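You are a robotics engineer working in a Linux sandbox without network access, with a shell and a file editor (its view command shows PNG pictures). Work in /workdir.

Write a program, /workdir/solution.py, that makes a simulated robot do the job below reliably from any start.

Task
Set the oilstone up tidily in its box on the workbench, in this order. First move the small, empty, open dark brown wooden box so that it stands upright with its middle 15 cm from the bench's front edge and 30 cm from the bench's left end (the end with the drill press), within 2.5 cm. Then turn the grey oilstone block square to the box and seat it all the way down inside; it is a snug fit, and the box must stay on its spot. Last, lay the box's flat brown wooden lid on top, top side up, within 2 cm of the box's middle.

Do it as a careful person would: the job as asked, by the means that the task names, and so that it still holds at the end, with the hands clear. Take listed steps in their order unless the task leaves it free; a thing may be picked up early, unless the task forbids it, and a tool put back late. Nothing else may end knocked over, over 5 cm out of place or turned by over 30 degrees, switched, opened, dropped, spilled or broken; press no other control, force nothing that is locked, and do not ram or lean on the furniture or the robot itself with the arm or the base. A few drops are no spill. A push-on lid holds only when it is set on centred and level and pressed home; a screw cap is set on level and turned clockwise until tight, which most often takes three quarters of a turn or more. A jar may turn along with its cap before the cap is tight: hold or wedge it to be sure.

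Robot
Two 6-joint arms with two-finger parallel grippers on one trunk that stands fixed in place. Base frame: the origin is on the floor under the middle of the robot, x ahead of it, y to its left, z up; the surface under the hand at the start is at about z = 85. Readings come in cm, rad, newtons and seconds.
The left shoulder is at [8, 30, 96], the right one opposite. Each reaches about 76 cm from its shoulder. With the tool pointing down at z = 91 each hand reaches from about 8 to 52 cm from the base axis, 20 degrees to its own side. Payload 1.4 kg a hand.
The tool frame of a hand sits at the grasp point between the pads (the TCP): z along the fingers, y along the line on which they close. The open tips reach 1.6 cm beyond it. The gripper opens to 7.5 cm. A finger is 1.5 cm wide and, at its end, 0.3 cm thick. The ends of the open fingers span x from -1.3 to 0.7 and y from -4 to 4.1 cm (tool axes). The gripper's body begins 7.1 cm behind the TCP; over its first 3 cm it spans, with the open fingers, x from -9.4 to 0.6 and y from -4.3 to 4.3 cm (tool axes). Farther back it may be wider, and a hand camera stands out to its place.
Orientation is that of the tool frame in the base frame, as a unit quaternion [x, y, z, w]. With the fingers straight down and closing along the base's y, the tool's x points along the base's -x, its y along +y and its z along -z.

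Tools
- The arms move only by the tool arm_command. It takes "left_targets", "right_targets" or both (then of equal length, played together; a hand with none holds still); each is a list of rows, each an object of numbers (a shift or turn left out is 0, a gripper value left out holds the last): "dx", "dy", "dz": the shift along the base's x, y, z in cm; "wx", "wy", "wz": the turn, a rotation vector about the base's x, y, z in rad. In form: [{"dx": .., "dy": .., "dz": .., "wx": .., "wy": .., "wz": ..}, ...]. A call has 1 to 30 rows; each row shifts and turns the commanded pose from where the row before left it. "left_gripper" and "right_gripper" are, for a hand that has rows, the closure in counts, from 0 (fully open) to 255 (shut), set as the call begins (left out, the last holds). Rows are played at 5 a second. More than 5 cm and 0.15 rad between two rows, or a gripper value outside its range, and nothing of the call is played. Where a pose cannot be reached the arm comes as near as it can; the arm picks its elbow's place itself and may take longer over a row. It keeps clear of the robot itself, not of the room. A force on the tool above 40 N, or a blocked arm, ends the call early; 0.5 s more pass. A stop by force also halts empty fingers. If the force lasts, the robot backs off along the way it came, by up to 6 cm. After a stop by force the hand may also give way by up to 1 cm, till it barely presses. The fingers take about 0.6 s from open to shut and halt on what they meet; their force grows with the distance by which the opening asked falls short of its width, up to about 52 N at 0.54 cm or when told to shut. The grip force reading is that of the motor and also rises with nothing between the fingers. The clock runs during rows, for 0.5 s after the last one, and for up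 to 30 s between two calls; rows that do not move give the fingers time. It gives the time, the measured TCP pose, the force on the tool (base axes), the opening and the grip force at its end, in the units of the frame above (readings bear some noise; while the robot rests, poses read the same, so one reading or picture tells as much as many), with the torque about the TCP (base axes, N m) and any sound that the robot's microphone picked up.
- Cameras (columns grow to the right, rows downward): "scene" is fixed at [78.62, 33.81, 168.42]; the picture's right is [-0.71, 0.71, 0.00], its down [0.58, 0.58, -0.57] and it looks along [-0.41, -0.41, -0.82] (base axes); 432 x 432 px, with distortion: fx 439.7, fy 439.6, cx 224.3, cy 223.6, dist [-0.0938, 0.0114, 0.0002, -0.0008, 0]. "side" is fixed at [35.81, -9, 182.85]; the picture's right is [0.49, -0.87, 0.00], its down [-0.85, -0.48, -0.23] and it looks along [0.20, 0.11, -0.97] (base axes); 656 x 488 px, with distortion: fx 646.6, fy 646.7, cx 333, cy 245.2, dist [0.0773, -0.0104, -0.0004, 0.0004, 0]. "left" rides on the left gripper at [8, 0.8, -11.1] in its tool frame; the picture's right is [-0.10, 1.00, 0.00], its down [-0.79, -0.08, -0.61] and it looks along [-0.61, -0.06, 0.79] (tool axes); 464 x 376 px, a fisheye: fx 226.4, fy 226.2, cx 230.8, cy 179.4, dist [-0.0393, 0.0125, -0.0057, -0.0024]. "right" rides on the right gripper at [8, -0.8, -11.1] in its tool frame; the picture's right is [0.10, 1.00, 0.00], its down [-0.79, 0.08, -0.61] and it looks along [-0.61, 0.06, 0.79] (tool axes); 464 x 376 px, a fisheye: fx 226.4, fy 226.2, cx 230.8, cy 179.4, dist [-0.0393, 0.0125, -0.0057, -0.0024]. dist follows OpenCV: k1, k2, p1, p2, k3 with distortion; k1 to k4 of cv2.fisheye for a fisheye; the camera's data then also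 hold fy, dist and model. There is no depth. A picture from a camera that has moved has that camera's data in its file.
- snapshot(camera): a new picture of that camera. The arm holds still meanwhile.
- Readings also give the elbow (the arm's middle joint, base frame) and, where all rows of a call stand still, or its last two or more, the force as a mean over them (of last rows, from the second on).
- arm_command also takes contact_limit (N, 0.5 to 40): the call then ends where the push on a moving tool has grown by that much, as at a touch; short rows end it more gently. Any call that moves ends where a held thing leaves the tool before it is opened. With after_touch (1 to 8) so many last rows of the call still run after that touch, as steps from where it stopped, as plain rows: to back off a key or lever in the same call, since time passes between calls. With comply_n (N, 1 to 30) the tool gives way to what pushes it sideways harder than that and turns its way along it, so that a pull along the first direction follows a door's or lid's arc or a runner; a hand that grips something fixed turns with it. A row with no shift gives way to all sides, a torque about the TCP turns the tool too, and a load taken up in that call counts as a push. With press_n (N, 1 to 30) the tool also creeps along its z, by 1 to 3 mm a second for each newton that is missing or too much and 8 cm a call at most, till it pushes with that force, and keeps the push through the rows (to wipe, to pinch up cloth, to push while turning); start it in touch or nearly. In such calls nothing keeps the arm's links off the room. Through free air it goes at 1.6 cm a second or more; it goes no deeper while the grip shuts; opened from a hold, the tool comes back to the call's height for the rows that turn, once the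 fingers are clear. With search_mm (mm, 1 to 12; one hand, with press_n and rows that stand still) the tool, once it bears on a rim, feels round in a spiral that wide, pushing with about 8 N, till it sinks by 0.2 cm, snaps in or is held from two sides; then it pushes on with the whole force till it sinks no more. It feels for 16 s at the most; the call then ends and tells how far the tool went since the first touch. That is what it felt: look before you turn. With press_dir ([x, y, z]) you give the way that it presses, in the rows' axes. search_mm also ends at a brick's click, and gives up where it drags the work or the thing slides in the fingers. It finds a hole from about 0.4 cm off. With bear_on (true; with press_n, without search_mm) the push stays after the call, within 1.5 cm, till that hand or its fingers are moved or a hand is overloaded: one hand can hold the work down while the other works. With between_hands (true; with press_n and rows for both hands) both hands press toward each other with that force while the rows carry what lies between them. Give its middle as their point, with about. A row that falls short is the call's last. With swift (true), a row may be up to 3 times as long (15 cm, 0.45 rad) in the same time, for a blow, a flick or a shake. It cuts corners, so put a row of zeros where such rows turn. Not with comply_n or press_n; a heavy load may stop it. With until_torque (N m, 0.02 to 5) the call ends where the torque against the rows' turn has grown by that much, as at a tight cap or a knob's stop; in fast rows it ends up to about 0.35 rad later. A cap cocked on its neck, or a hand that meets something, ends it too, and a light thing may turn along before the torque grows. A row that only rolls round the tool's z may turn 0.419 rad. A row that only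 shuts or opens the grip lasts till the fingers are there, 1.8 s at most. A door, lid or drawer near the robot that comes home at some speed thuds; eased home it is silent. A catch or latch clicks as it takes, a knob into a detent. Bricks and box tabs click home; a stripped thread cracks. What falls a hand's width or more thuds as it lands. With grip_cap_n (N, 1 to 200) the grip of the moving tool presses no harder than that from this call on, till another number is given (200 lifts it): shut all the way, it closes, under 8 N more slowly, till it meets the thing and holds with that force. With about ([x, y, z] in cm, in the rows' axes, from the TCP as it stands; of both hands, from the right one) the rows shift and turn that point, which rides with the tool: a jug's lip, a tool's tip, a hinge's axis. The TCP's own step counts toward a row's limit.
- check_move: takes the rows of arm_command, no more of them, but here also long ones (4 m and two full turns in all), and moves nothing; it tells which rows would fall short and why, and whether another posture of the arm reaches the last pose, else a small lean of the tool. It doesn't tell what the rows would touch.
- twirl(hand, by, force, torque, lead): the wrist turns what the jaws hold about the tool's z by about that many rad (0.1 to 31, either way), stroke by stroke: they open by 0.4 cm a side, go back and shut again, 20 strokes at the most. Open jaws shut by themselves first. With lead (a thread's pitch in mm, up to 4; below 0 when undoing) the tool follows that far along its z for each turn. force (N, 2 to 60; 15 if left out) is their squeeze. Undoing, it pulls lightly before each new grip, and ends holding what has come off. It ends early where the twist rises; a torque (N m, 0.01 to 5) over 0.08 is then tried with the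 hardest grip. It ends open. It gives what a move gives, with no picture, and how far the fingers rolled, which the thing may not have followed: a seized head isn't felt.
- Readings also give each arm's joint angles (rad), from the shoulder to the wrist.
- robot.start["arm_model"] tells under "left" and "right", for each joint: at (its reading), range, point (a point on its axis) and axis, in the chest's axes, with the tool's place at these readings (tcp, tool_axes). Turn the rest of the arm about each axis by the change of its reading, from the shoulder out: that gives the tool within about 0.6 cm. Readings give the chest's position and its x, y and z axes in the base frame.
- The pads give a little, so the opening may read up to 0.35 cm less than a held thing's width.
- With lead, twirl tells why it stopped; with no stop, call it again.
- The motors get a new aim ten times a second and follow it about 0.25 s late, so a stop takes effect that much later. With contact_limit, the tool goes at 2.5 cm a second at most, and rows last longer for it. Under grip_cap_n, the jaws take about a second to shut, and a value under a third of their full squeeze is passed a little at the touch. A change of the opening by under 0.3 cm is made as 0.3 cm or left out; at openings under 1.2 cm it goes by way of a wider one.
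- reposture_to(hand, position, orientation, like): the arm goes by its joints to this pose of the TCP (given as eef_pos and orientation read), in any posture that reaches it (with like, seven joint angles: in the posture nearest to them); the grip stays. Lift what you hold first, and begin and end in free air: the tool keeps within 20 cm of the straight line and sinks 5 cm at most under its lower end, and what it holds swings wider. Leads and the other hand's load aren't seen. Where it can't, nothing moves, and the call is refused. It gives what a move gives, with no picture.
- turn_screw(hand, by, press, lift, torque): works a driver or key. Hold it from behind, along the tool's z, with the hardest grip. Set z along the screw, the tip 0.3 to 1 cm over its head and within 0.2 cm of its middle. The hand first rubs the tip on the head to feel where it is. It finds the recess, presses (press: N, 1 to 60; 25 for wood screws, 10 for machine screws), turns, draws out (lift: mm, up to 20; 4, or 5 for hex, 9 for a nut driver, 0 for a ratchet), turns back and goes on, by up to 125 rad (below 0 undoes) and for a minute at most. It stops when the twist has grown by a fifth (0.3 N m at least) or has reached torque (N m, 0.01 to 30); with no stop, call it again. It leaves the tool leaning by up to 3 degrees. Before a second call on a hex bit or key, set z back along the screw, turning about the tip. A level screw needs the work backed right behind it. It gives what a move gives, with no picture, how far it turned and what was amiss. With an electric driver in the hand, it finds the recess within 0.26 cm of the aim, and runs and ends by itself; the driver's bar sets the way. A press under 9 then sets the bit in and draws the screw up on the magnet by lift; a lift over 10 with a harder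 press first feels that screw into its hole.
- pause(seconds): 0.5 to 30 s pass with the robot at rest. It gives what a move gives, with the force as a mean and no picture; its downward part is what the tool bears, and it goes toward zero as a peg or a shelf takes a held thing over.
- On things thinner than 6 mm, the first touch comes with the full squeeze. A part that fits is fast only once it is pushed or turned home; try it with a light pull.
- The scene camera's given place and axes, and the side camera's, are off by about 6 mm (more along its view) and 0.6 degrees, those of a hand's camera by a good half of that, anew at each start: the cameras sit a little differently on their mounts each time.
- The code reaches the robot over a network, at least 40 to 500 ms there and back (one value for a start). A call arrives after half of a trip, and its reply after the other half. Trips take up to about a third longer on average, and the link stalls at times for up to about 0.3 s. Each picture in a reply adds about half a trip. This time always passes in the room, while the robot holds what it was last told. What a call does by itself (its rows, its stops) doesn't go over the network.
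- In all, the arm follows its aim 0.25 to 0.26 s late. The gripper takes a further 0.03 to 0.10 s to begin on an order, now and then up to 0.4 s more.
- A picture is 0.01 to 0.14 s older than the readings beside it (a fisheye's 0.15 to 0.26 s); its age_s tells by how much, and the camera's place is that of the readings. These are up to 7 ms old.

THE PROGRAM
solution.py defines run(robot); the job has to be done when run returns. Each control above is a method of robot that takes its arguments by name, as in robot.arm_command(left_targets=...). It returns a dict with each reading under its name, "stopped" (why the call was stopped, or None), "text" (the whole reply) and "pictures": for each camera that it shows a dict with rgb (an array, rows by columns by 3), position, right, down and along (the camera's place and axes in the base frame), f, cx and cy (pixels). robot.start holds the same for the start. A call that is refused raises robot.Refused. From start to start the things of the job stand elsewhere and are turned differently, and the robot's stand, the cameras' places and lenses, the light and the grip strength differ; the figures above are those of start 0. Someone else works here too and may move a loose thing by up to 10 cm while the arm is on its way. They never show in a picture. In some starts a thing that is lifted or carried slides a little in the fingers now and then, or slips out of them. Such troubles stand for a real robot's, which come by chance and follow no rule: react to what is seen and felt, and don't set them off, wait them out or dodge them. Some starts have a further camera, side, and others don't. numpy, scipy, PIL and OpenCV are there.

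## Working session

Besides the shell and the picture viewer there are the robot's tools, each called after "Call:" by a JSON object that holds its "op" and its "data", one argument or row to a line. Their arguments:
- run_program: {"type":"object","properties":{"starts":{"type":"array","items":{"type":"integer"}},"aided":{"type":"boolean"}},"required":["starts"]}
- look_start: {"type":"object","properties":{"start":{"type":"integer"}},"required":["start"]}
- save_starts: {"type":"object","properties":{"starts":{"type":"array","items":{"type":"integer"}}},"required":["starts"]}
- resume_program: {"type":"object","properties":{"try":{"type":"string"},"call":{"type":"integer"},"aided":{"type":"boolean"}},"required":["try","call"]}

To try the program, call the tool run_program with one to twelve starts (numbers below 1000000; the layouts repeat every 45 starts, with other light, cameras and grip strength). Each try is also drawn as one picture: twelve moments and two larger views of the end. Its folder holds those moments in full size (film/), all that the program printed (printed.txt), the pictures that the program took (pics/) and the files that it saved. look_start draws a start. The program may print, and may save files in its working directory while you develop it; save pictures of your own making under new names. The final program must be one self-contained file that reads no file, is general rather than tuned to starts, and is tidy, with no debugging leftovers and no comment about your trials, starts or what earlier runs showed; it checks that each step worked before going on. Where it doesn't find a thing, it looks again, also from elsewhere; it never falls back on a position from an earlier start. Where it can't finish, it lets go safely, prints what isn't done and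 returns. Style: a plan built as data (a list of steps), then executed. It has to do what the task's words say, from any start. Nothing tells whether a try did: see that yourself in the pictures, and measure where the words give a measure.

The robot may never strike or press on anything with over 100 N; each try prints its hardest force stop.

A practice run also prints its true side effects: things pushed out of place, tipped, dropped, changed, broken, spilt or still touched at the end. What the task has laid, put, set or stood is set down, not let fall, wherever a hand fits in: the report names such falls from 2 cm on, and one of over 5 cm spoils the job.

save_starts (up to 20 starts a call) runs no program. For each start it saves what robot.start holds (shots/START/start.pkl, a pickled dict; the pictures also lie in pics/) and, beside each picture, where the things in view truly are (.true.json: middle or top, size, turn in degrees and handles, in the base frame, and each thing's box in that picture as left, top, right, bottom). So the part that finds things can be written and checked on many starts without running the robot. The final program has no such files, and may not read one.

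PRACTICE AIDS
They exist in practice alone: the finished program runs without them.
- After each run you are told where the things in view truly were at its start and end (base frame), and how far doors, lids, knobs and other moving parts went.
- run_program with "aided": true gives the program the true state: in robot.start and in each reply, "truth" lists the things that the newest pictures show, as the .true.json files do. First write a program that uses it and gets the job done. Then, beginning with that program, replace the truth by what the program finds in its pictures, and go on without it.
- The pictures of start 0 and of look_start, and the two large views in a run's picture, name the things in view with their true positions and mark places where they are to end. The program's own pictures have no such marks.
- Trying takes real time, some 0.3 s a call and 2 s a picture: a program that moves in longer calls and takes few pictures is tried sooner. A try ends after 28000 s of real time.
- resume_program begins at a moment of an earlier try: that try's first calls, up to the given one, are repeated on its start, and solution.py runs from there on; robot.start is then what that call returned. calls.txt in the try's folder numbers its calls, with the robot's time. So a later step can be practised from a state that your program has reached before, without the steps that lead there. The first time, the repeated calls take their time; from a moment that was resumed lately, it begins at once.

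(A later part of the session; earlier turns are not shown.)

```bash
cd /workdir && cat src/a_head.py src/b_view.py src/c_fit.py
```

```text
"""Set the oilstone up in its box: the box onto its spot, the stone into the box, the lid on top.

The fixed cameras give a rough map of the bench. Near a part, its wire model is fitted to the picture
of the hand's camera, which gives the part's place and also how far the hand truly leans and sags.
Lengths are in cm and angles in rad, in the robot's base frame.
"""
from collections import namedtuple
from contextlib import suppress
from copy import copy
from itertools import product

import cv2
import numpy as np
from scipy import ndimage
from scipy.spatial.transform import Rotation

DEG = np.pi / 180
BENCH_Z = 85.0
FROM_FRONT, FROM_LEFT = 15.0, 30.0
SIZE = {"box": (6.0, 6.4, 2.7), "stone": (4.8, 5.2, 2.6), "lid": (6.1, 6.5, 1.1),
        "filled": (6.0, 6.4, 3.1), "closed": (6.1, 6.5, 3.8)}
WALL = 0.5
OPENING = 7.5
FINGER_BACK = ((0.2, 1.21), (0.43, 0.11), (0.58, -0.99), (1.0, -2.19), (1.58, -3.49), (2.09, -4.79))
FINGER_FAR_EDGE = ((-1.39, 0.61), (-2.22, -0.59), (-3.01, -1.89), (-3.88, -3.19))
HANDS = ("left", "right")
UP = np.array([0.0, 0.0, 1.0])


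class Setback(Exception):
    """A step went wrong in a way that a fresh look and another attempt may put right."""


# ---------------------------------------------------------------- poses

def rotation(vector):
    return Rotation.from_rotvec(vector).as_matrix()


def rotvec(matrix):
    return Rotation.from_matrix(matrix).as_rotvec()


def wrap(angle, period=2 * np.pi):
    return (angle + period / 2) % period - period / 2


class Pose:
    """A rigid placement. A part's frame lies in the middle of its underside, x along its short side."""

    def __init__(self, p=(0, 0, 0), R=None):
        self.p = np.array(p, float)
        self.R = np.eye(3) if R is None else np.array(R, float)

    @staticmethod
    def flat(x, y, yaw, z=BENCH_Z):
        return Pose((x, y, z), rotation(yaw * UP))

    def __matmul__(self, other):
        return Pose(self.p + self.R @ other.p, self.R @ other.R)

    def inverse(self):
        return Pose(-self.R.T @ self.p, self.R.T)

    def apply(self, points):
        return np.asarray(points) @ self.R.T + self.p

    def moved(self, shift, turn=(0, 0, 0)):
        return Pose(self.p + shift, rotation(turn) @ self.R)

    def raised(self, height):
        return self.moved(height * UP)

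    def spun(self, angle):
        return Pose(self.p, self.R @ rotation(angle * UP))

    def way_to(self, other):
        """The motion that leads to another pose: a shift, then a turn."""
        return np.r_[other.p - self.p, rotvec(other.R @ self.R.T)]

    def toward(self, other, share):
        return self.moved(*np.split(share * self.way_to(other), 2))

    @property
    def xy(self):
        return self.p[:2]

    @property
    def yaw(self):
        return np.arctan2(self.R[1, 0] - self.R[0, 1], self.R[0, 0] + self.R[1, 1])

    @property
    def lean(self):
        return np.arccos(np.clip(self.R[2, 2], -1, 1))


def distance(a, b):
    return float(np.linalg.norm(np.asarray(a) - b))


# ---------------------------------------------------------------- pictures

class View:
    """A picture with its camera's lens and pose."""

    def __init__(self, picture):
        axes = np.column_stack([picture["right"], picture["down"], picture["along"]])
        self.pose = Pose(picture["position"], Rotation.from_matrix(axes).as_matrix())
        self.focal = np.array([picture["f"], picture.get("fy", picture["f"])])
        self.centre = np.array([picture["cx"], picture["cy"]])
        self.dist = np.array(picture.get("dist", np.zeros(5)), float)
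        self.fisheye = picture.get("model") == "fisheye"
        self.rgb = np.asarray(picture["rgb"], np.float32)
        self.covers = []
        self._gradients, self._edge_maps = {}, {}

    def covered(self, covers):
        """The same view with more things known to stand in the way."""
        view = copy(self)
        view.covers = self.covers + covers
        return view

    def project(self, points):
        """Pixels of points, and whether they lie within the picture."""
        x, y, z = np.moveaxis((np.asarray(points) - self.pose.p) @ self.pose.R, -1, 0)
        k = self.dist
        if self.fisheye:
            r = np.hypot(x, y) + 1e-9
            angle = np.arctan2(r, z)
            a2 = np.minimum(angle, 1.2) ** 2
            scale = angle * (1 + a2 * (k[0] + a2 * (k[1] + a2 * (k[2] + a2 * k[3])))) / r
            u, v, ahead = x * scale, y * scale, angle < 1.04
        else:
            x, y = x / np.maximum(z, 1e-3), y / np.maximum(z, 1e-3)
            r2 = np.minimum(x * x + y * y, 1.5)
            scale = 1 + r2 * (k[0] + r2 * (k[1] + r2 * k[4]))
            u = x * scale + 2 * k[2] * x * y + k[3] * (r2 + 2 * x * x)
            v = y * scale + 2 * k[3] * x * y + k[2] * (r2 + 2 * y * y)
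            ahead = r2 < 1.5
        pixels = np.stack([u, v], -1) * self.focal + self.centre
        limit = np.array(self.rgb.shape[1::-1]) - 3
        return pixels, ahead & ((pixels > 2) & (pixels < limit)).all(-1)

    def colours(self, points):
        pixels, inside = self.project(points)
        return sample(self.rgb, pixels), inside

    def gradients(self, blur):
        """The slopes of brightness and of two hues across and down the picture, relative to the local brightness."""
        if blur not in self._gradients:
            mix = np.array([[0.3, 0.59, 0.11], [1.1, -0.2, -0.9], [0.9, -1.4, 0.5]], np.float32)
            image = self.rgb @ mix.T
            level = cv2.GaussianBlur(image[..., 0], (0, 0), 6)[..., None] + 20
            image = cv2.GaussianBlur(image, (0, 0), blur)
            self._gradients[blur] = [np.gradient(image, axis=a) / level for a in (1, 0)]
        return self._gradients[blur]

    def edge_maps(self, blur):
        """For eight directions, how clearly each pixel lies on an edge that faces that way."""
        if blur not in self._edge_maps:
            across, down = self.gradients(blur)
            maps = [saturated(0.7 * np.linalg.norm(across * np.cos(a) + down * np.sin(a), axis=-1))
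                    for a in np.arange(8) * np.pi / 8]
            self._edge_maps[blur] = [np.float32(maps[k] - 0.5 * maps[k - 4]) for k in range(8)]
        return self._edge_maps[blur]


def saturated(strength):
    return strength ** 2 / (strength ** 2 + 0.03 ** 2)


def sample(image, pixels):
    """An image's values at any array of sub-pixel places."""
    flat = np.asarray(pixels, np.float32).reshape(-1, 2)
    padded = np.pad(flat, ((0, -len(flat) % 256), (0, 0))).reshape(-1, 256, 2)
    values = cv2.remap(image, padded, None, cv2.INTER_LINEAR, borderMode=cv2.BORDER_REPLICATE)
    return values.reshape(-1, image.shape[2])[:len(flat)].reshape(*np.shape(pixels)[:-1], -1)


# ---------------------------------------------------------------- fitting wire models

Solid = namedtuple("Solid", "normals offsets")
Trace = namedtuple("Trace", "index pixels normals expected weights")
Fit = namedtuple("Fit", "pose spread score")


def block(low, high):
    return Solid(np.vstack([np.eye(3), -np.eye(3)]), np.r_[high, -np.asarray(low)])


def hidden(points, eye, covers):
    """Which points lie, for the eye, behind any of the covers, which are pairs of a pose and a convex solid."""
    result = np.zeros(points.shape[:-1], bool)
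    for pose, solid in covers:
        normals = solid.normals @ pose.R.T
        room = solid.offsets - (points - pose.p) @ normals.T
        rate = (eye - points) @ normals.T
        cut = room / np.where(np.abs(rate) < 1e-9, 1e-9, rate)
        enter = np.where(rate < -1e-9, cut, 0).max(-1)
        leave = np.where(rate < -1e-9, 1, cut).min(-1)
        result |= np.maximum(enter, 0) < np.minimum(leave, 1)
    return result


class Wire:
    """A thing's edges in short pieces.

    An edge is given by its two ends, the normals of its two faces and its sort: an "outer" one can stand out
    against the bench, a "hollow" one is where two faces meet in a groove.
    """

    def __init__(self, edges, solids):
        self.solids = solids
        points, faces, sorts = [], [], []
        for start, end, first, second, sort in edges:
            count = max(1, round(distance(start, end) / 1.3))
            steps = np.linspace(0.06, 0.94, 5 * count).reshape(count, 5, 1)
            points += list(start + steps * (np.asarray(end) - start))
            faces += [(first, second)] * count
            sorts += [sort] * count
        self.points, self.faces, self.sorts = np.array(points), np.array(faces, float), np.array(sorts)

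    def trace(self, view, pose, with_covers=True):
        """The pieces in sight: their pixels, their normals there and the change of colour due across them.

        From close by, the outline weighs more than the edges within it, which are often faint.
        """
        points, faces = pose.apply(self.points), self.faces @ pose.R.T
        middles, eye = points[:, 2], view.pose.p
        rays = (eye - middles) / np.linalg.norm(eye - middles, axis=1, keepdims=True)
        facing = np.einsum("nfi,ni->nf", faces, rays)
        pixels, inside = view.project(points)
        covers = [(pose, solid) for solid in self.solids]
        lifted = points[:, ::2] + 0.02 * faces.sum(1)[:, None]
        shown = inside.all(1) & ~hidden(lifted, eye, covers).any(1) & (facing > 0.03).any(1)
        if with_covers:
            shown &= ~hidden(lifted, eye, view.covers).any(1)
        along = pixels[:, -1] - pixels[:, 0]
        length = np.linalg.norm(along, axis=1, keepdims=True) + 1e-9
        normals = along[:, ::-1] * (1, -1) / length
        outward = np.sign(((view.project(middles + 0.05 * faces.sum(1))[0] - pixels[:, 2]) * normals).sum(1))
        inward = np.where(self.sorts == "hollow", 0.05, -0.05)[:, None] * faces[:, 1]
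        first_side = np.sign(((view.project(middles + inward)[0] - pixels[:, 2]) * normals).sum(1))
        crease = (facing > 0).all(1)
        expected = np.where(crease[:, None], np.outer(first_side * (faces[:, 0, 2] > 0.8), (1, 0, 0)),
                            np.outer(outward * (self.sorts == "outer"), (1, 1, 0)))
        index = np.flatnonzero(shown & (length[:, 0] > 1.5))
        weights = np.where(view.fisheye & (crease | ~np.isin(self.sorts, ("outer", "rim"))), 0.5, 1.0)
        return Trace(index, pixels[index], normals[index], expected[index], weights[index])


def part_shape(kind, base=0.0):
    """The edges and solids of a part whose underside lies at height base."""
    bevel = 0.0 if kind == "stone" else 0.03
    a, b = SIZE[kind][0] / 2 - bevel, SIZE[kind][1] / 2 - bevel
    foot, top, wall = base + bevel, base + SIZE[kind][2] - bevel, WALL - 2 * bevel

    def ring(inset, z, face, sort):
        sign = 1 if sort == "outer" else -1
        for side in (1, -1):
            x, y = side * (a - inset), side * (b - inset)
            yield (x, -y, z), (x, y, z), face, (sign * side, 0, 0), sort
            yield (-x, y, z), (x, y, z), face, (0, sign * side, 0), sort

    edges = [*ring(0, top, UP, "outer"), *ring(0, foot, -UP, "outer")]
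    edges += [((i * a, j * b, foot), (i * a, j * b, top), (i, 0, 0), (0, j, 0), "outer")
              for i, j in product((1, -1), repeat=2)]
    if kind != "box":
        return edges, [block((-a, -b, foot), (a, b, top))]
    edges += [*ring(wall, top, UP, "inner"), *ring(wall, WALL, UP, "hollow")]
    return edges, [block((-a, -b, foot), (a, b, WALL)),
                   block((-a, -b, foot), (wall - a, b, top)), block((a - wall, -b, foot), (a, b, top)),
                   block((-a, -b, foot), (a, wall - b, top)), block((-a, b - wall, foot), (a, b, top))]


def filled_box_shape():
    """The box with the stone seated in it."""
    (box_edges, box_solids), (stone_edges, stone_solids) = part_shape("box"), part_shape("stone", WALL)
    edges = [edge for edge in box_edges if edge[4] == "outer"]
    edges += [(*edge[:4], "inner") for edge in stone_edges[:4]]
    return edges, box_solids + stone_solids


def box_walls_shape():
    """The outside of the box's walls, which looks the same whatever lies in or on the box."""
    edges, solids = part_shape("box")
    rim = [(start, end, wall, wall, "rim") for start, end, _, wall, _ in edges[:4]]
    return rim + edges[4:12], solids


def open_fingers_wire(opening):
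    """The outlines of the two fingers as a hand's camera sees them, in the tool frame."""
    edges = []
    for side in (1, -1):
        face = side * opening / 2
        back = [(0.7, face + side * thick, z) for thick, z in FINGER_BACK]
        far = [(x, face, z) for x, z in FINGER_FAR_EDGE]
        edges += [(a, b, (1, 0, 0), (0, side, 0), "outer") for a, b in zip(back, back[1:])]
        edges += [(a, b, (0, -side, 0), (-0.8, 0, 0.6), "outer") for a, b in zip(far, far[1:])]
        edges.append(((0.7, face - side * 0.05, 1.31), (0.7, face + side * 0.15, 1.31), (1, 0, 0), UP, "outer"))
    return Wire(edges, [])


def gripper_solids(opening):
    """Generous hulls of the two fingers and of the gripper's body, in the tool frame."""
    fingers = [Solid(np.array([(0, -side, 0), (1, 0, 0), (0, 0, 1), (0, 0, -1), (-1, 0, 0.65), (0, side, 0.32)]),
                     np.array([0.05 - opening / 2, 0.85, 1.75, 8.0, 2.0, opening / 2 + 0.75])) for side in (1, -1)]
    return fingers + [block((-9.4, -6, -20), (0.6, 6, -6.3))]


WIRES = {kind: Wire(*part_shape(kind)) for kind in ("box", "stone", "lid", "closed")}
WIRES.update(filled=Wire(*filled_box_shape()), walls=Wire(*box_walls_shape()))


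def covers_of(kind, pose, margin=0.0):
    return [(pose, Solid(solid.normals, solid.offsets + margin)) for solid in WIRES[kind].solids]


def spread_of(place, height, lean, yaw):
    """The covariance of a pose: of its shift, then of its turn."""
    return np.diag(np.square([place, place, height, lean, lean, yaw]))


def swing_about(pose, pivot, angle):
    """The covariance that a pose gets from an unknown turn about a point."""
    lever = np.vstack([np.cross(np.eye(3), pose.p - pivot).T, np.eye(3)])
    return angle ** 2 * lever @ lever.T


def edge_profiles(view, trace, offsets, blur):
    """For each piece, how much of an edge there is at these distances across it.

    From close by, a slope that lasts all the way across is a shadow's soft border and counts for little.
    """
    at = trace.pixels[:, None] + offsets[:, None, None] * trace.normals[:, None, None]
    slope = sum(sample(part, at).mean(2) * trace.normals[:, None, axis, None]
                for axis, part in enumerate(view.gradients(blur)))
    wrong_way = (slope * trace.expected[:, None]).sum(-1) < 0
    strength = np.linalg.norm(slope, axis=-1)
    strength -= 0.8 * view.fisheye * strength.min(1, keepdims=True)
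    return strength * np.where(wrong_way, 0.4, 1.0)


def refine(view, wire, prior, spread, shift=None, widths=(3.0, 2.0, 1.3, 0.9, 0.7, 0.7)):
    """Pull a wire onto the picture's edges. With shift, it is first carried that many pixels across the picture."""
    pose, stiffness = prior, np.linalg.inv(spread)
    for width in ([None] if shift is not None else []) + list(widths):
        trace = wire.trace(view, pose)
        if len(trace.index) < 5:
            return Fit(pose, spread, 0.0)
        local = wire.points[trace.index, 2]
        if width is None:
            peaks, worth = (trace.normals @ shift)[:, None], np.ones((len(local), 1))
        else:
            offsets = np.arange(-2.5 * width - 1, 2.5 * width + 1.01, 0.5)
            profile = edge_profiles(view, trace, offsets, 1.2 if width > 1.5 else 0.7)
            before, here, after = profile[:, :-2], profile[:, 1:-1], profile[:, 2:]
            peaks = offsets[1:-1] + 0.25 * (before - after) / np.minimum(before - 2 * here + after, -1e-9)
            worth = np.where((here >= before) & (here > after), saturated(here), 0)
            peaks = np.where(worth > 0, peaks, 0)
        for _ in range(3):
            points = pose.apply(local)
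            pixels = view.project(points)[0]
            rate = np.stack([((view.project(points + step)[0] - pixels) * trace.normals).sum(1)
                             for step in 0.01 * np.eye(3)], 1) / 0.01
            jacobian = np.hstack([rate, np.cross(points - pose.p, rate)])
            misses = peaks - ((pixels - trace.pixels[:, 2]) * trace.normals).sum(1)[:, None]
            match = worth if width is None else worth * np.exp(-0.5 * (misses / width) ** 2)
            share = match / (match.sum(1, keepdims=True) + 0.02)
            weight = trace.weights[:, None] * match * share / (0.5 * (width or 1.0)) ** 2
            strayed = prior.way_to(pose)
            information = stiffness + jacobian.T @ (weight.sum(1)[:, None] * jacobian)
            step = np.linalg.solve(information, jacobian.T @ (weight * misses).sum(1) - stiffness @ strayed)
            pose = pose.moved(step[:3], step[3:])
    return Fit(pose, np.linalg.inv(information), match.max(1) @ trace.weights / (trace.weights.sum() + 2))


def best_fits(view, wire, guesses, reach, keep=4):
    """Slide each guess, a pose with its covariance, over the picture by up to reach cm, and refine the best ones."""
    middle = guesses[0][0].p
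    scale = view.focal[0] / distance(middle, view.pose.p)
    stride = 2 if scale > 8 else 1
    span = stride * int(np.ceil(reach * scale / stride))
    contrast = [np.pad(layer, span + 1) for layer in view.edge_maps(1.2 if stride == 1 else 1.6)]
    found = []
    for pose, spread in guesses:
        trace = wire.trace(view, pose, with_covers=reach < 1.3)
        total = np.zeros((2 * span // stride + 1,) * 2, np.float32)
        bins = np.round(np.arctan2(trace.normals[:, 1], trace.normals[:, 0]) * 8 / np.pi).astype(int) % 8
        for k, weight, piece in zip(bins, trace.weights, np.round(trace.pixels[:, 1::2]).astype(int) + 1):
            for u, v in piece:
                total += weight * contrast[k][v:v + 2 * span + 1:stride, u:u + 2 * span + 1:stride]
        row, column = np.unravel_index(total.argmax(), total.shape)
        found.append((total.max() / (trace.weights.sum() + 2), pose, spread, np.array([column, row]) * stride - span))
    found.sort(key=lambda item: -item[0])
    return [refine(view, wire, pose, spread, shift=shift, widths=(2.0, 1.3, 0.9, 0.7, 0.7)[2 - stride:])
            for _, pose, spread, shift in found[:keep]]


def search(view, wire, guesses, reach, keep=4):
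    return max(best_fits(view, wire, guesses, reach, keep), key=lambda fit: fit.score)


def best_way_round(view, wire, fit, spread):
    """A part is nearly square: try it a quarter turn round as well."""
    return max(fit, refine(view, wire, fit.pose.spun(np.pi / 2), spread), key=lambda way: way.score)
```

```bash
cd /workdir && cat src/d_map.py src/e_arm.py src/f_plan.py
```

```text
# ---------------------------------------------------------------- the bench from afar

CELL = 0.25
GRID_X, GRID_Y = np.arange(20, 85, CELL), np.arange(-60, 62, CELL)


def tints(rgb):
    """Brightness, warmth (red over blue) and redness (red over green), as logarithms."""
    r, g, b = np.moveaxis(np.log(rgb + 4), -1, 0)
    return np.stack([g, r - b, r - g], -1)


class Overhead:
    """A view laid flat on the bench's plane."""

    def __init__(self, view):
        self.view = view
        x, y = np.meshgrid(GRID_X, GRID_Y, indexing="ij")
        points = np.stack([x, y, np.full_like(x, BENCH_Z)], -1)
        rgb, self.inside = view.colours(points)
        self.inside &= ~hidden(points, view.pose.p, view.covers)
        self.tints = tints(cv2.GaussianBlur(rgb, (0, 0), 0.8))
        lit = self.tints[self.inside & (self.tints[..., 0] > np.log(30))]
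        self.wood = np.median(lit[lit[:, 1] >= np.percentile(lit[:, 1], 70)], 0) if len(lit) else np.zeros(3)
        self.paleness = np.clip((self.wood[1] - self.tints[..., 1]) / 0.35, -0.3, 1.2)

    def edge(self, origin, outward, length):
        """How far from origin, going outward, the bench's top ends; looked for over that length to either side.

        Gives the distance and how clear the edge is, or None.
        """
        steps, sideways = np.arange(0, 50, CELL), np.arange(-length, length, 2 * CELL)
        xy = origin + steps[:, None, None] * outward + sideways[:, None] * outward[::-1] * (1, -1)
        cells = ((xy - (GRID_X[0], GRID_Y[0])) / CELL)[..., ::-1]
        layers = np.dstack([self.tints[..., 0] + 1.5 * self.tints[..., 1], self.paleness, self.inside])
        level, pale, inside = np.moveaxis(sample(np.float32(layers), cells), -1, 0)
        wooden, inside = pale < 0.6, inside > 0.99
        seen = inside[:-6] & inside[6:]
        drop = np.where(seen & wooden[:-6], level[1:-5] - level[5:-1], 0)
        count = np.maximum(seen.sum(1), 1)
        support, clearness = (drop > 0.15).sum(1) / count, np.clip(drop, 0, 0.8).sum(1) / count
        wood_beyond = np.array([(wooden & inside)[k + 20:k + 50].sum() / (inside[k + 20:k + 50].sum() + 30)
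                                for k in range(len(drop))])
        good = (support > 0.55) & (count >= 8) & (wood_beyond < 0.5)
        peaks = np.flatnonzero(good & (clearness == ndimage.maximum_filter1d(clearness, 5)))
        if not len(peaks):
            return None
        near = slice(max(peaks[0] - 2, 0), peaks[0] + 3)
        return np.average(steps[3:-3][near], weights=clearness[near] ** 2), clearness[peaks[0]]

    def front_edge(self):
        """A point on the bench's front edge and the direction into the bench, or None."""
        origin, found = np.array([65.0, 0.0]), []
        for angle in np.arange(-10, 10.1, 0.5) * DEG:
            inward = np.array([np.cos(angle), np.sin(angle)])
            edge = self.edge(origin, -inward, 25)
            if edge:
                found.append((edge[1], origin - edge[0] * inward, inward))
        best = max((clearness for clearness, _, _ in found), default=None)
        clear = [line for clearness, *line in found if clearness > 0.95 * best]
        return np.mean(clear, 0) if clear else None

    def corner(self, point, inward):
        """Where the front edge, given by a point and the direction into the bench, meets the left end, or None."""
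        leftward = inward[::-1] * (-1, 1)
        edge = self.edge(point + 12 * inward + 10 * leftward, leftward, 11)
        return None if edge is None else point + (10 + edge[0]) * leftward

    def blobs(self, count):
        """The places where a patch of about a part's size stands out from the wood around it."""
        darkness = np.clip((self.wood[0] - self.tints[..., 0]) / 0.7, 0, 1)
        odd = np.where(self.inside, np.maximum(self.paleness, 0.6 * self.paleness + 0.6 * darkness), 0.5)
        inner, near, wide = (cv2.blur(odd, (n, n)) for n in (15, 35, 51))
        stands_out = inner - (wide * 51 ** 2 - near * 35 ** 2) / (51 ** 2 - 35 ** 2)
        peaks = np.argwhere((stands_out == ndimage.maximum_filter(stands_out, 13)) & (stands_out > 0.2) & self.inside)
        peaks = sorted(peaks, key=lambda cell: -stands_out[tuple(cell)])
        return [(GRID_X[i], GRID_Y[j]) for i, j in peaks[:count]]

    def top_tints(self, kind, pose):
        """The tints in the middle of a part's top, compared with the bench's."""
        patch = [(x, y, SIZE[kind][2]) for x, y in product(np.linspace(-1.6, 1.6, 5), repeat=2)]
        return np.median(tints(self.view.colours(pose.apply(patch))[0]), 0) - self.wood

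    def has_colour_of(self, kind, pose):
        bright, warmth, redness = self.top_tints(kind, pose)
        if kind in ("stone", "filled"):
            return -1.0 < bright < 0.4 and warmth < -0.25 and redness < -0.11
        return -1.6 < bright < (0.0 if kind == "box" else 0.4) and warmth < -0.15 and -0.2 < redness < 0.08

    def candidates(self, kinds, spread):
        """All fits of these kinds of part to the blobs, as pairs of kind and fit."""
        fits, eye = [], self.view.pose.p
        for (x, y), kind in product(self.blobs(12), kinds):
            xy = np.array([x, y]) + (eye[:2] - (x, y)) * SIZE[kind][2] / 2 / (eye[2] - BENCH_Z)
            if self.has_colour_of(kind, Pose.flat(*xy, 0)):
                guesses = [(Pose.flat(*xy, yaw), spread) for yaw in np.arange(0, 180, 7.5) * DEG]
                fit = search(self.view, WIRES[kind], guesses, 2.2, keep=2)
                fit = best_way_round(self.view, WIRES[kind], fit, spread)
                if fit.score > 0.45 and self.has_colour_of(kind, fit.pose):
                    fits.append((kind, fit))
        return fits


# ---------------------------------------------------------------- the arms

Held = namedtuple("Held", "kind pose score")
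TINY = 0.01 * DEG
STILL = np.zeros(6)
JOINT_PLAY = np.array([0.003, 0.013, 0.005, 0.005, 0.005, 0.004])


def tool_axes(heading, tilt):
    """The orientation of a hand whose fingers lean from straight down toward the heading."""
    return rotation(heading * UP) @ rotation((0, np.pi - tilt, 0))


def forward_of(tool):
    """The level direction in which a hand faces, away from its camera."""
    ahead = np.cross(tool.R[:, 1], UP)
    return ahead / np.linalg.norm(ahead)


def short_of(tool, back, up):
    return tool.moved(up * UP - back * forward_of(tool))


def size_of(motion, lever):
    """The length of a motion's shift, or of its turn at that lever if this is more."""
    return max(np.linalg.norm(motion[:3]), lever * np.linalg.norm(motion[3:]))


def in_steps(motion, count):
    count = int(np.clip(np.ceil(count), 1, 27))
    return [motion / count] * count


class Arm:
    """One arm, and what its camera has taught about how far the hand truly is from where it is read."""

    def __init__(self, robot, hand):
        self.robot, self.hand = robot, hand
        self.offset, self.slant, self.doubt, self.leeway = np.zeros(3), np.eye(3), 2.0, 2.7
        self.held, self.sag, self.mishaps = None, np.zeros(6), []
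        self._measure_links(robot.start["arm_model"][hand], robot.start["chest position"])
        self._read(robot.start)
        self.aim = self.reading
        self.parking = Pose((21.0, 1.1 * self.base[1], BENCH_Z + 15), tool_axes(0, 0))
        view = View(robot.start["pictures"][hand])
        self.mount = self.given_mount = self.reading.inverse() @ view.pose
        self.mount_score = 0.5
        self._find_mount(view)

    @property
    def pose(self):
        return Pose(self.reading.p + self.offset, self.slant @ self.reading.R)

    @property
    def load(self):
        """The pose of the part in the fingers."""
        return self.pose @ self.held.pose

    # reach

    def _measure_links(self, model, chest):
        self.base, shoulder, _, elbow, knuckle, pivot, roll = np.array(model["point"]) + chest
        tool = Pose(np.add(model["tcp"], chest), np.transpose(model["tool_axes"]))
        wrist = roll + tool.R[:, 2] * ((pivot - roll) @ tool.R[:, 2])
        self.wrist, self.wrist_link = tool.inverse().apply(wrist), distance(wrist, knuckle)
        self.shoulder = np.array([distance(shoulder[:2], self.base[:2]), shoulder[2]])
        self.length = distance(shoulder, elbow) + distance(elbow, knuckle)
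        self.turning = np.any(model["axis"], axis=1)
        self.hinges = np.add(model["point"], chest)[self.turning], np.array(model["axis"])[self.turning]
        self.zeros = np.array(model["at"])[self.turning]

    def _jacobian(self):
        link, columns = Pose(), []
        for point, axis, angle in zip(*self.hinges, self.joints - self.zeros):
            columns.append(np.r_[np.cross(link.R @ axis, self.reading.p - link.apply(point)), link.R @ axis])
            turn = rotation(axis * angle)
            link = link @ Pose(point - turn @ point, turn)
        return np.transpose(columns)

    def slack(self, tool):
        """How much farther the arm could stretch with its hand at this pose."""
        wrist = tool.apply(self.wrist)
        radius = distance(wrist[:2], self.base[:2])
        along = np.array([tool.R[:2, 2] @ (wrist - self.base)[:2] / radius, tool.R[2, 2]])
        knuckle = (radius, wrist[2]) - self.wrist_link * along / np.linalg.norm(along)
        return self.length - distance(knuckle, self.shoulder)

    def homeward(self, tool):
        """The level direction from the hand to the shoulder."""
        return (self.base - tool.p) * (1, 1, 0) / distance(self.base[:2], tool.xy)

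    def within_reach(self, tool, slack):
        """The pose drawn toward the shoulder as far as it takes to leave the arm that much slack."""
        poses = (tool.moved(pull * self.homeward(tool)) for pull in np.arange(0, 25, 0.2))
        return next((pose for pose in poses if self.slack(pose) >= slack), tool)

    def twist(self, tool):
        """The angle between the way the hand faces and the way from the shoulder to it."""
        return np.arccos(np.clip(-forward_of(tool) @ self.homeward(tool), -1, 1))

    # moving

    def _read(self, reply):
        axes = Rotation.from_quat(reply[self.hand + "_orientation"]).as_matrix()
        self.reading = Pose(reply[self.hand + "_eef_pos"], axes)
        self.joints = np.array(reply[self.hand + "_joint angles"])[self.turning]
        self.opening = reply[self.hand + "_opening"]

    def _command(self, motions, **options):
        rows = [dict(zip(("dx", "dy", "dz", "wx", "wy", "wz"), map(float, motion))) for motion in motions]
        reply = self.robot.arm_command(**{self.hand + "_targets": rows}, **options)
        self._read(reply)
        for motion in motions:
            self.aim = self.reading if reply["stopped"] else self.aim.moved(motion[:3], motion[3:])
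        if self.held and self.opening < min(SIZE[self.held.kind][:2]) - 0.8:
            kind, self.held = self.held.kind, None
            raise Setback(f"the {kind} has left the fingers")
        if reply["stopped"]:
            raise Setback(f"the {self.hand} arm was stopped: {reply['stopped']}")

    def _lag(self):
        """How far each joint is behind its aim, beyond its steady sag."""
        return np.linalg.pinv(self._jacobian()) @ self.reading.way_to(self.aim) - self.sag

    def _strain(self):
        """How far the aim lies beyond something that holds the hand back."""
        lag = self._lag()
        return np.linalg.norm(self._jacobian()[:3] @ (lag - np.clip(lag, -JOINT_PLAY, JOINT_PLAY)))

    def nudge(self, motion, stride=1.0):
        """Shift and turn the arm's aim, by about stride cm a row.

        Friction holds a joint until its aim leads by the joint's play. The first two rows take that play up.
        A large lag in free air means that the arm has given up part of its aim.
        """
        if self.pose.p[2] > BENCH_Z + 8 and np.abs(self._lag() + self.sag).max() > 0.08:
            self.aim, self.sag = self.reading, np.zeros(6)
        jacobian, before = self._jacobian(), self.joints
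        rates = np.linalg.pinv(jacobian) @ motion
        way = np.sign(rates) * (np.abs(rates) > 0.002)
        take_up = jacobian @ (way * np.clip(JOINT_PLAY - way * self._lag(), 0, 0.04))
        self.doubt = min(self.doubt + 0.05 * size_of(motion, 20), 2.0)
        self._command(in_steps(take_up, 2) + in_steps(motion, size_of(motion, 20) / stride) + [STILL])
        went = self.joints - before
        self.sag += 0.5 * np.clip(self._lag() - np.sign(went) * JOINT_PLAY, -0.01, 0.01) * (np.abs(went) > 0.003)

    def relax(self):
        """Bring the aim back to where the hand is, so that it presses on nothing."""
        motion = self.aim.way_to(self.reading) + self._jacobian() @ self.sag
        self._command(in_steps(motion, size_of(motion, 20) / 0.5) + [STILL])

    def go(self, target, stride=1.0, within=None):
        """Move straight to a pose. With within, correct what is missed until the hand is about that near."""
        wanted = Pose(target.p - self.offset, self.slant.T @ target.R)
        goal = self.within_reach(wanted, 0.5)
        self.nudge(self.reading.way_to(goal), stride)
        if within is None:
            return
        for patience in (1.0, 1.4, 1.8):
            if size_of(self.reading.way_to(goal), 8) < patience * within or self._strain() > 3:
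                break
            self.nudge(self.reading.way_to(goal), stride)
        if size_of(self.reading.way_to(wanted), 8) > 1.8 * within + 1:
            self.mishaps.append(target)
            self.relax()
            raise Setback(f"the {self.hand} hand does not get where it should")

    def rise(self, height):
        """Go up, and a little toward the shoulder, until the hand is at least that high over the bench."""
        missing = BENCH_Z + height - self.pose.p[2]
        if missing > 0:
            above = self.pose.moved((missing + 1) * (UP + 0.4 * self.homeward(self.pose)))
            self.go(self.within_reach(above, 1.5), stride=2.0, within=1.5)

    def park(self):
        if distance(self.reading.p, self.parking.p) > 5:
            self.rise(10)
            self.offset, self.slant = np.zeros(3), np.eye(3)
            self.go(self.parking, stride=2.8, within=3.0)

    def lower_onto(self, level=BENCH_Z):
        """Take the held part down in short steps to about that level, until the hand no longer follows."""
        start, gap, sag, push = self.pose, self.load.p[2] - level, self.sag.copy(), 0.0
        while start.p[2] - self.pose.p[2] < gap + 2.2:
            before = self.pose.p
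            self.nudge(np.r_[0.5 * (start.xy - before[:2]), -0.4, 0, 0, 0], stride=0.3)
            sunk, self.sag = before[2] - self.pose.p[2], sag.copy()
            push = push + 0.4 - sunk if sunk < 0.2 else 0.0
            if push > np.clip(gap - (start.p[2] - self.pose.p[2]), 0.3, 1.5):
                return
        raise Setback("nothing is felt under the hand")

    def open(self):
        self.held = None
        self._command([STILL] * 4, **{self.hand + "_gripper": 0})

    def shut(self):
        self._command([STILL] * 4, **{self.hand + "_gripper": 255})

    def hold(self, kind, part):
        """Take note of the part that the fingers have shut on, and so have centred and squared between them."""
        inside = self.pose.inverse() @ part
        axis = np.argmax(np.abs(inside.R[1]))
        squared = rotation(np.cross(inside.R[:, axis], (0, np.sign(inside.R[1, axis]), 0))) @ inside.R
        self.held = Held(kind, Pose(inside.p * (1, 0, 1), squared), None)

    def bring(self, pose, **options):
        """Move the held part to a pose."""
        self.go(pose @ self.held.pose.inverse(), **options)

    # seeing

    def _find_mount(self, view):
        """The open fingers show where the camera truly sits on the hand."""
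        tool = view.pose @ self.given_mount.inverse()
        spread = spread_of(0.4, 0.4, TINY, TINY) + swing_about(tool, view.pose.p, 0.35 * DEG)
        ray = (view.pose.p - tool.p) / distance(view.pose.p, tool.p)
        guesses = [(tool.moved(step * ray), spread) for step in np.linspace(-1.2, 1.2, 9)]
        fit = search(view, open_fingers_wire(self.opening), guesses, 1.0)
        if fit.score > self.mount_score:
            self.mount, self.mount_score = fit.pose.inverse() @ view.pose, fit.score

    def _follow_load(self, view):
        """Check how the held part lies in the fingers: it can slide along the pads and swing between them."""
        wire, load, axes = WIRES[self.held.kind], self.load, np.kron(np.eye(2), self.pose.R)

        def spread(slide, swing):
            return axes @ np.diag(np.square([slide, 0.1, slide, 0.7 * DEG, swing, 0.7 * DEG])) @ axes.T

        if self.held.score is None:
            fit = search(view, wire, [(load, spread(0.15, 1 * DEG))], 0.4)
        else:
            fit = refine(view, wire, load, spread(0.03, 0.2 * DEG), widths=(0.9, 0.7))
            if fit.score > 0.7 * self.held.score:
                return
        for swings in ((0,), (-8 * DEG, 8 * DEG)):
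            if fit.score < 0.75 * (self.held.score or 0.6):
                guesses = [(load.moved(step * view.pose.R[:, 2], swing * self.pose.R[:, 1]), spread(0.4, 3 * DEG))
                           for step, swing in product((0, -0.6, 0.6), swings)]
                slid = search(view, wire, guesses, 1.2)
                fit = slid if slid.score > fit.score + 0.12 else fit
        if fit.score > 0.4:
            self.held = Held(self.held.kind, self.pose.inverse() @ fit.pose, fit.score)

    def _place(self, view):
        view.pose = self.pose @ self.mount
        view.covers = [(self.pose, solid) for solid in gripper_solids(self.opening)]

    def look(self):
        """A picture from the hand's camera, placed where that is believed to be."""
        view = View(self.robot.snapshot(camera=self.hand)["pictures"][self.hand])
        self.reading = view.pose @ self.given_mount.inverse()
        if self.opening > OPENING - 0.2 and self.mount_score < 0.75:
            self._find_mount(view)
        self._place(view)
        if self.held:
            self._follow_load(view)
            view.covers += covers_of(self.held.kind, self.load, 0.1)
        return view

    def locate(self, view, kind, believed):
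        """Where the picture shows a part that is believed to be at a pose, or None."""
        doubt, ray = self.doubt, (believed.p - view.pose.p) / distance(believed.p, view.pose.p)
        spread = spread_of(doubt, 0.75 * doubt, TINY, 4 * DEG * doubt)
        spread += swing_about(believed, self.pose.p, 2 * DEG * doubt)
        steps = np.linspace(-doubt, doubt, 1 + 2 * int(np.ceil(1.5 * doubt)))
        guesses = [(believed.moved(1.5 * far * ray, 4 * DEG * turn * UP), spread)
                   for far, turn in product(steps, steps)]
        fit = max(best_fits(view, WIRES[kind], guesses, 2.25 * doubt),
                  key=lambda fit: fit.score - 0.015 * (distance(fit.pose.p, believed.p) / doubt) ** 2)
        return fit.pose if fit.score > (0.38 if kind == "box" else 0.45) else None

    def sight(self, view, kind, believed):
        """Correct the hand's pose by where a part is seen. Gives the part's pose, turned as it is seen to be.

        Gives None if the part is not there, or so far off that it must have been moved.
        """
        seen, tcp = self.locate(view, kind, believed), self.pose.p
        if seen is None:
            return None
        upright = rotation(np.cross(seen.R[:, 2], believed.R[:, 2]))
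        offset = self.offset + believed.p - tcp - upright @ (seen.p - tcp)
        if np.linalg.norm(offset) > self.leeway:
            self.leeway += 0.4
            return None
        self.offset, self.slant, self.doubt = offset, upright @ self.slant, 0.3
        self._place(view)
        return believed.spun(Pose(R=believed.R.T @ upright @ seen.R).yaw)


# ---------------------------------------------------------------- choosing grips

Move = namedtuple("Move", "cost arm grip target")
TIP_HEIGHT = {"box": 1.25, "filled": 1.0, "closed": 0.4, "stone": 1.35, "lid": 0.2}
HOVER = (4, 8)
TILTS = np.arange(10, 56, 5) * DEG
CAMERA_POINT, CAMERA_RADIUS = (8.0, 0.0, -11.1), 2.0
FINGER_POINTS = [(x, side * y, z) for side in (1, -1) for x, y, z in
                 ((0.7, 2.8, 1.6), (0.7, 4.0, 1.6), (-0.6, 4.0, 1.6), (0.7, 4.4, -1.0), (-2.2, 4.2, -0.6),
                  (0.7, 5.3, -3.5))]
ENTRY_LEAN = 8 * DEG
RIM = SIZE["box"][2]


def grips_on(kind):
    """The ways to hold a part, each a cost of its own and a pose of the hand in the part's frame."""
    for quarter, tilt, unusual in product(range(4), TILTS, (False, True)):
        if kind == "stone":
            cost, tips, back = ((tilt - 20 * DEG) / (14 * DEG)) ** 2 + 6 * unusual, 0.5 * unusual, 0
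        else:
            cost = ((tilt - 15 * DEG) / (25 * DEG)) ** 2 + 2.25 * unusual + 0.2 * (quarter % 2 == 0)
            tips, back = 0, 1.5 * unusual
        height = TIP_HEIGHT[kind] + tips + 1.6 * np.cos(tilt) + 0.7 * np.sin(tilt)
        yield cost, short_of(Pose(height * UP, tool_axes(quarter * np.pi / 2, tilt)), 0.9 * np.sin(tilt) + back, 0)


GRIPS = {kind: list(grips_on(kind)) for kind in TIP_HEIGHT}


def room_around(points, others):
    """How far each point is from the nearest of the other parts."""
    room = np.full(len(points), 20.0)
    for kind, pose in others:
        half = np.array(SIZE[kind]) / 2
        outside = np.abs((points - pose.p) @ pose.R - half * UP) - half
        room = np.minimum(room, np.linalg.norm(np.maximum(outside, 0), axis=1) + np.minimum(outside.max(1), 0))
    return room


def room_for_hand(tool, others):
    points = tool.apply([CAMERA_POINT] + FINGER_POINTS)
    room = room_around(points, others)
    return min(min(room[0], points[0, 2] - BENCH_Z) - CAMERA_RADIUS, room[1:].min())


def room_for_part(kind, pose, others):
    shares = np.linspace(-0.5, 0.5, 5)
    return room_around(pose.apply(np.array(list(product(shares, shares, [0.05]))) * SIZE[kind]), others).min()


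def effort(arm, tool, others):
    """How awkward a pose of the hand is, by the arm's reach and by the room around the fingers and the camera."""
    twist = arm.twist(tool)
    slack = min(arm.slack(tool), arm.slack(short_of(tool, *HOVER)) + 0.5) if twist < 80 * DEG else -1.0
    if slack < 1.0:
        return np.inf
    cramp = max(1.3 - room_for_hand(tool, others), 0)
    failures = sum(size_of(tool.way_to(pose), 30) < 10 for pose in arm.mishaps)
    stretch = 0.4 * max(4.5 - slack, 0) ** 2 + 2 * max(2.2 - slack, 0) ** 2
    return (twist / (50 * DEG)) ** 2 + stretch + 8 * cramp ** 2 + 2 * failures ** 2


def best_move(arms, kind, source, near_source, targets, near_target):
    """The easiest way for one hand to take a part from source to one of the targets, each a cost and a pose."""
    best = Move(np.inf, None, None, None)
    for arm, (own, grip) in product(arms, GRIPS[kind]):
        picking = own + effort(arm, source @ grip, near_source) if own < best.cost else np.inf
        for extra, target in targets:
            if picking + extra < best.cost:
                cost = picking + extra + effort(arm, target @ grip, near_target)
                if cost < best.cost:
                    best = Move(cost, arm, grip, target)
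    return best


def far_corner(base, box):
    """The signs, along the box's own axes, of its corner that is farthest from an arm's base."""
    return np.where((box.p - base) @ box.R < 0, -1.0, 1.0) * (1, 1, 0)


def leaning(kind, box, toward, beyond, height, lean):
    """The stone or the lid leaning toward a corner or a wall of the box, which is given by signs along its axes.

    Its lowest point is height over the rim, and that far beyond where it will be once it is seated.
    """
    half, axes = toward * SIZE[kind] / 2, rotation(lean * np.cross(UP, toward))
    return box @ Pose(half + beyond * toward + (RIM + height) * UP - axes @ half, axes)


def both_ways(pose):
    return [pose, pose.spun(np.pi)]


def way_into(arms, kind, source, box, others):
    """The easiest move that takes the stone into the box or the lid onto it."""
    moves = []
    for arm in arms:
        lean = ENTRY_LEAN if kind == "stone" else 0
        targets = [(0, leaning(kind, way, far_corner(arm.base, way), 0.1 * (kind == "stone"), 0, lean)) for way in both_ways(box)]
        moves.append(best_move([arm], kind, source, others + [("filled", box)], targets, others))
    return min(moves, key=lambda move: move.cost)
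```

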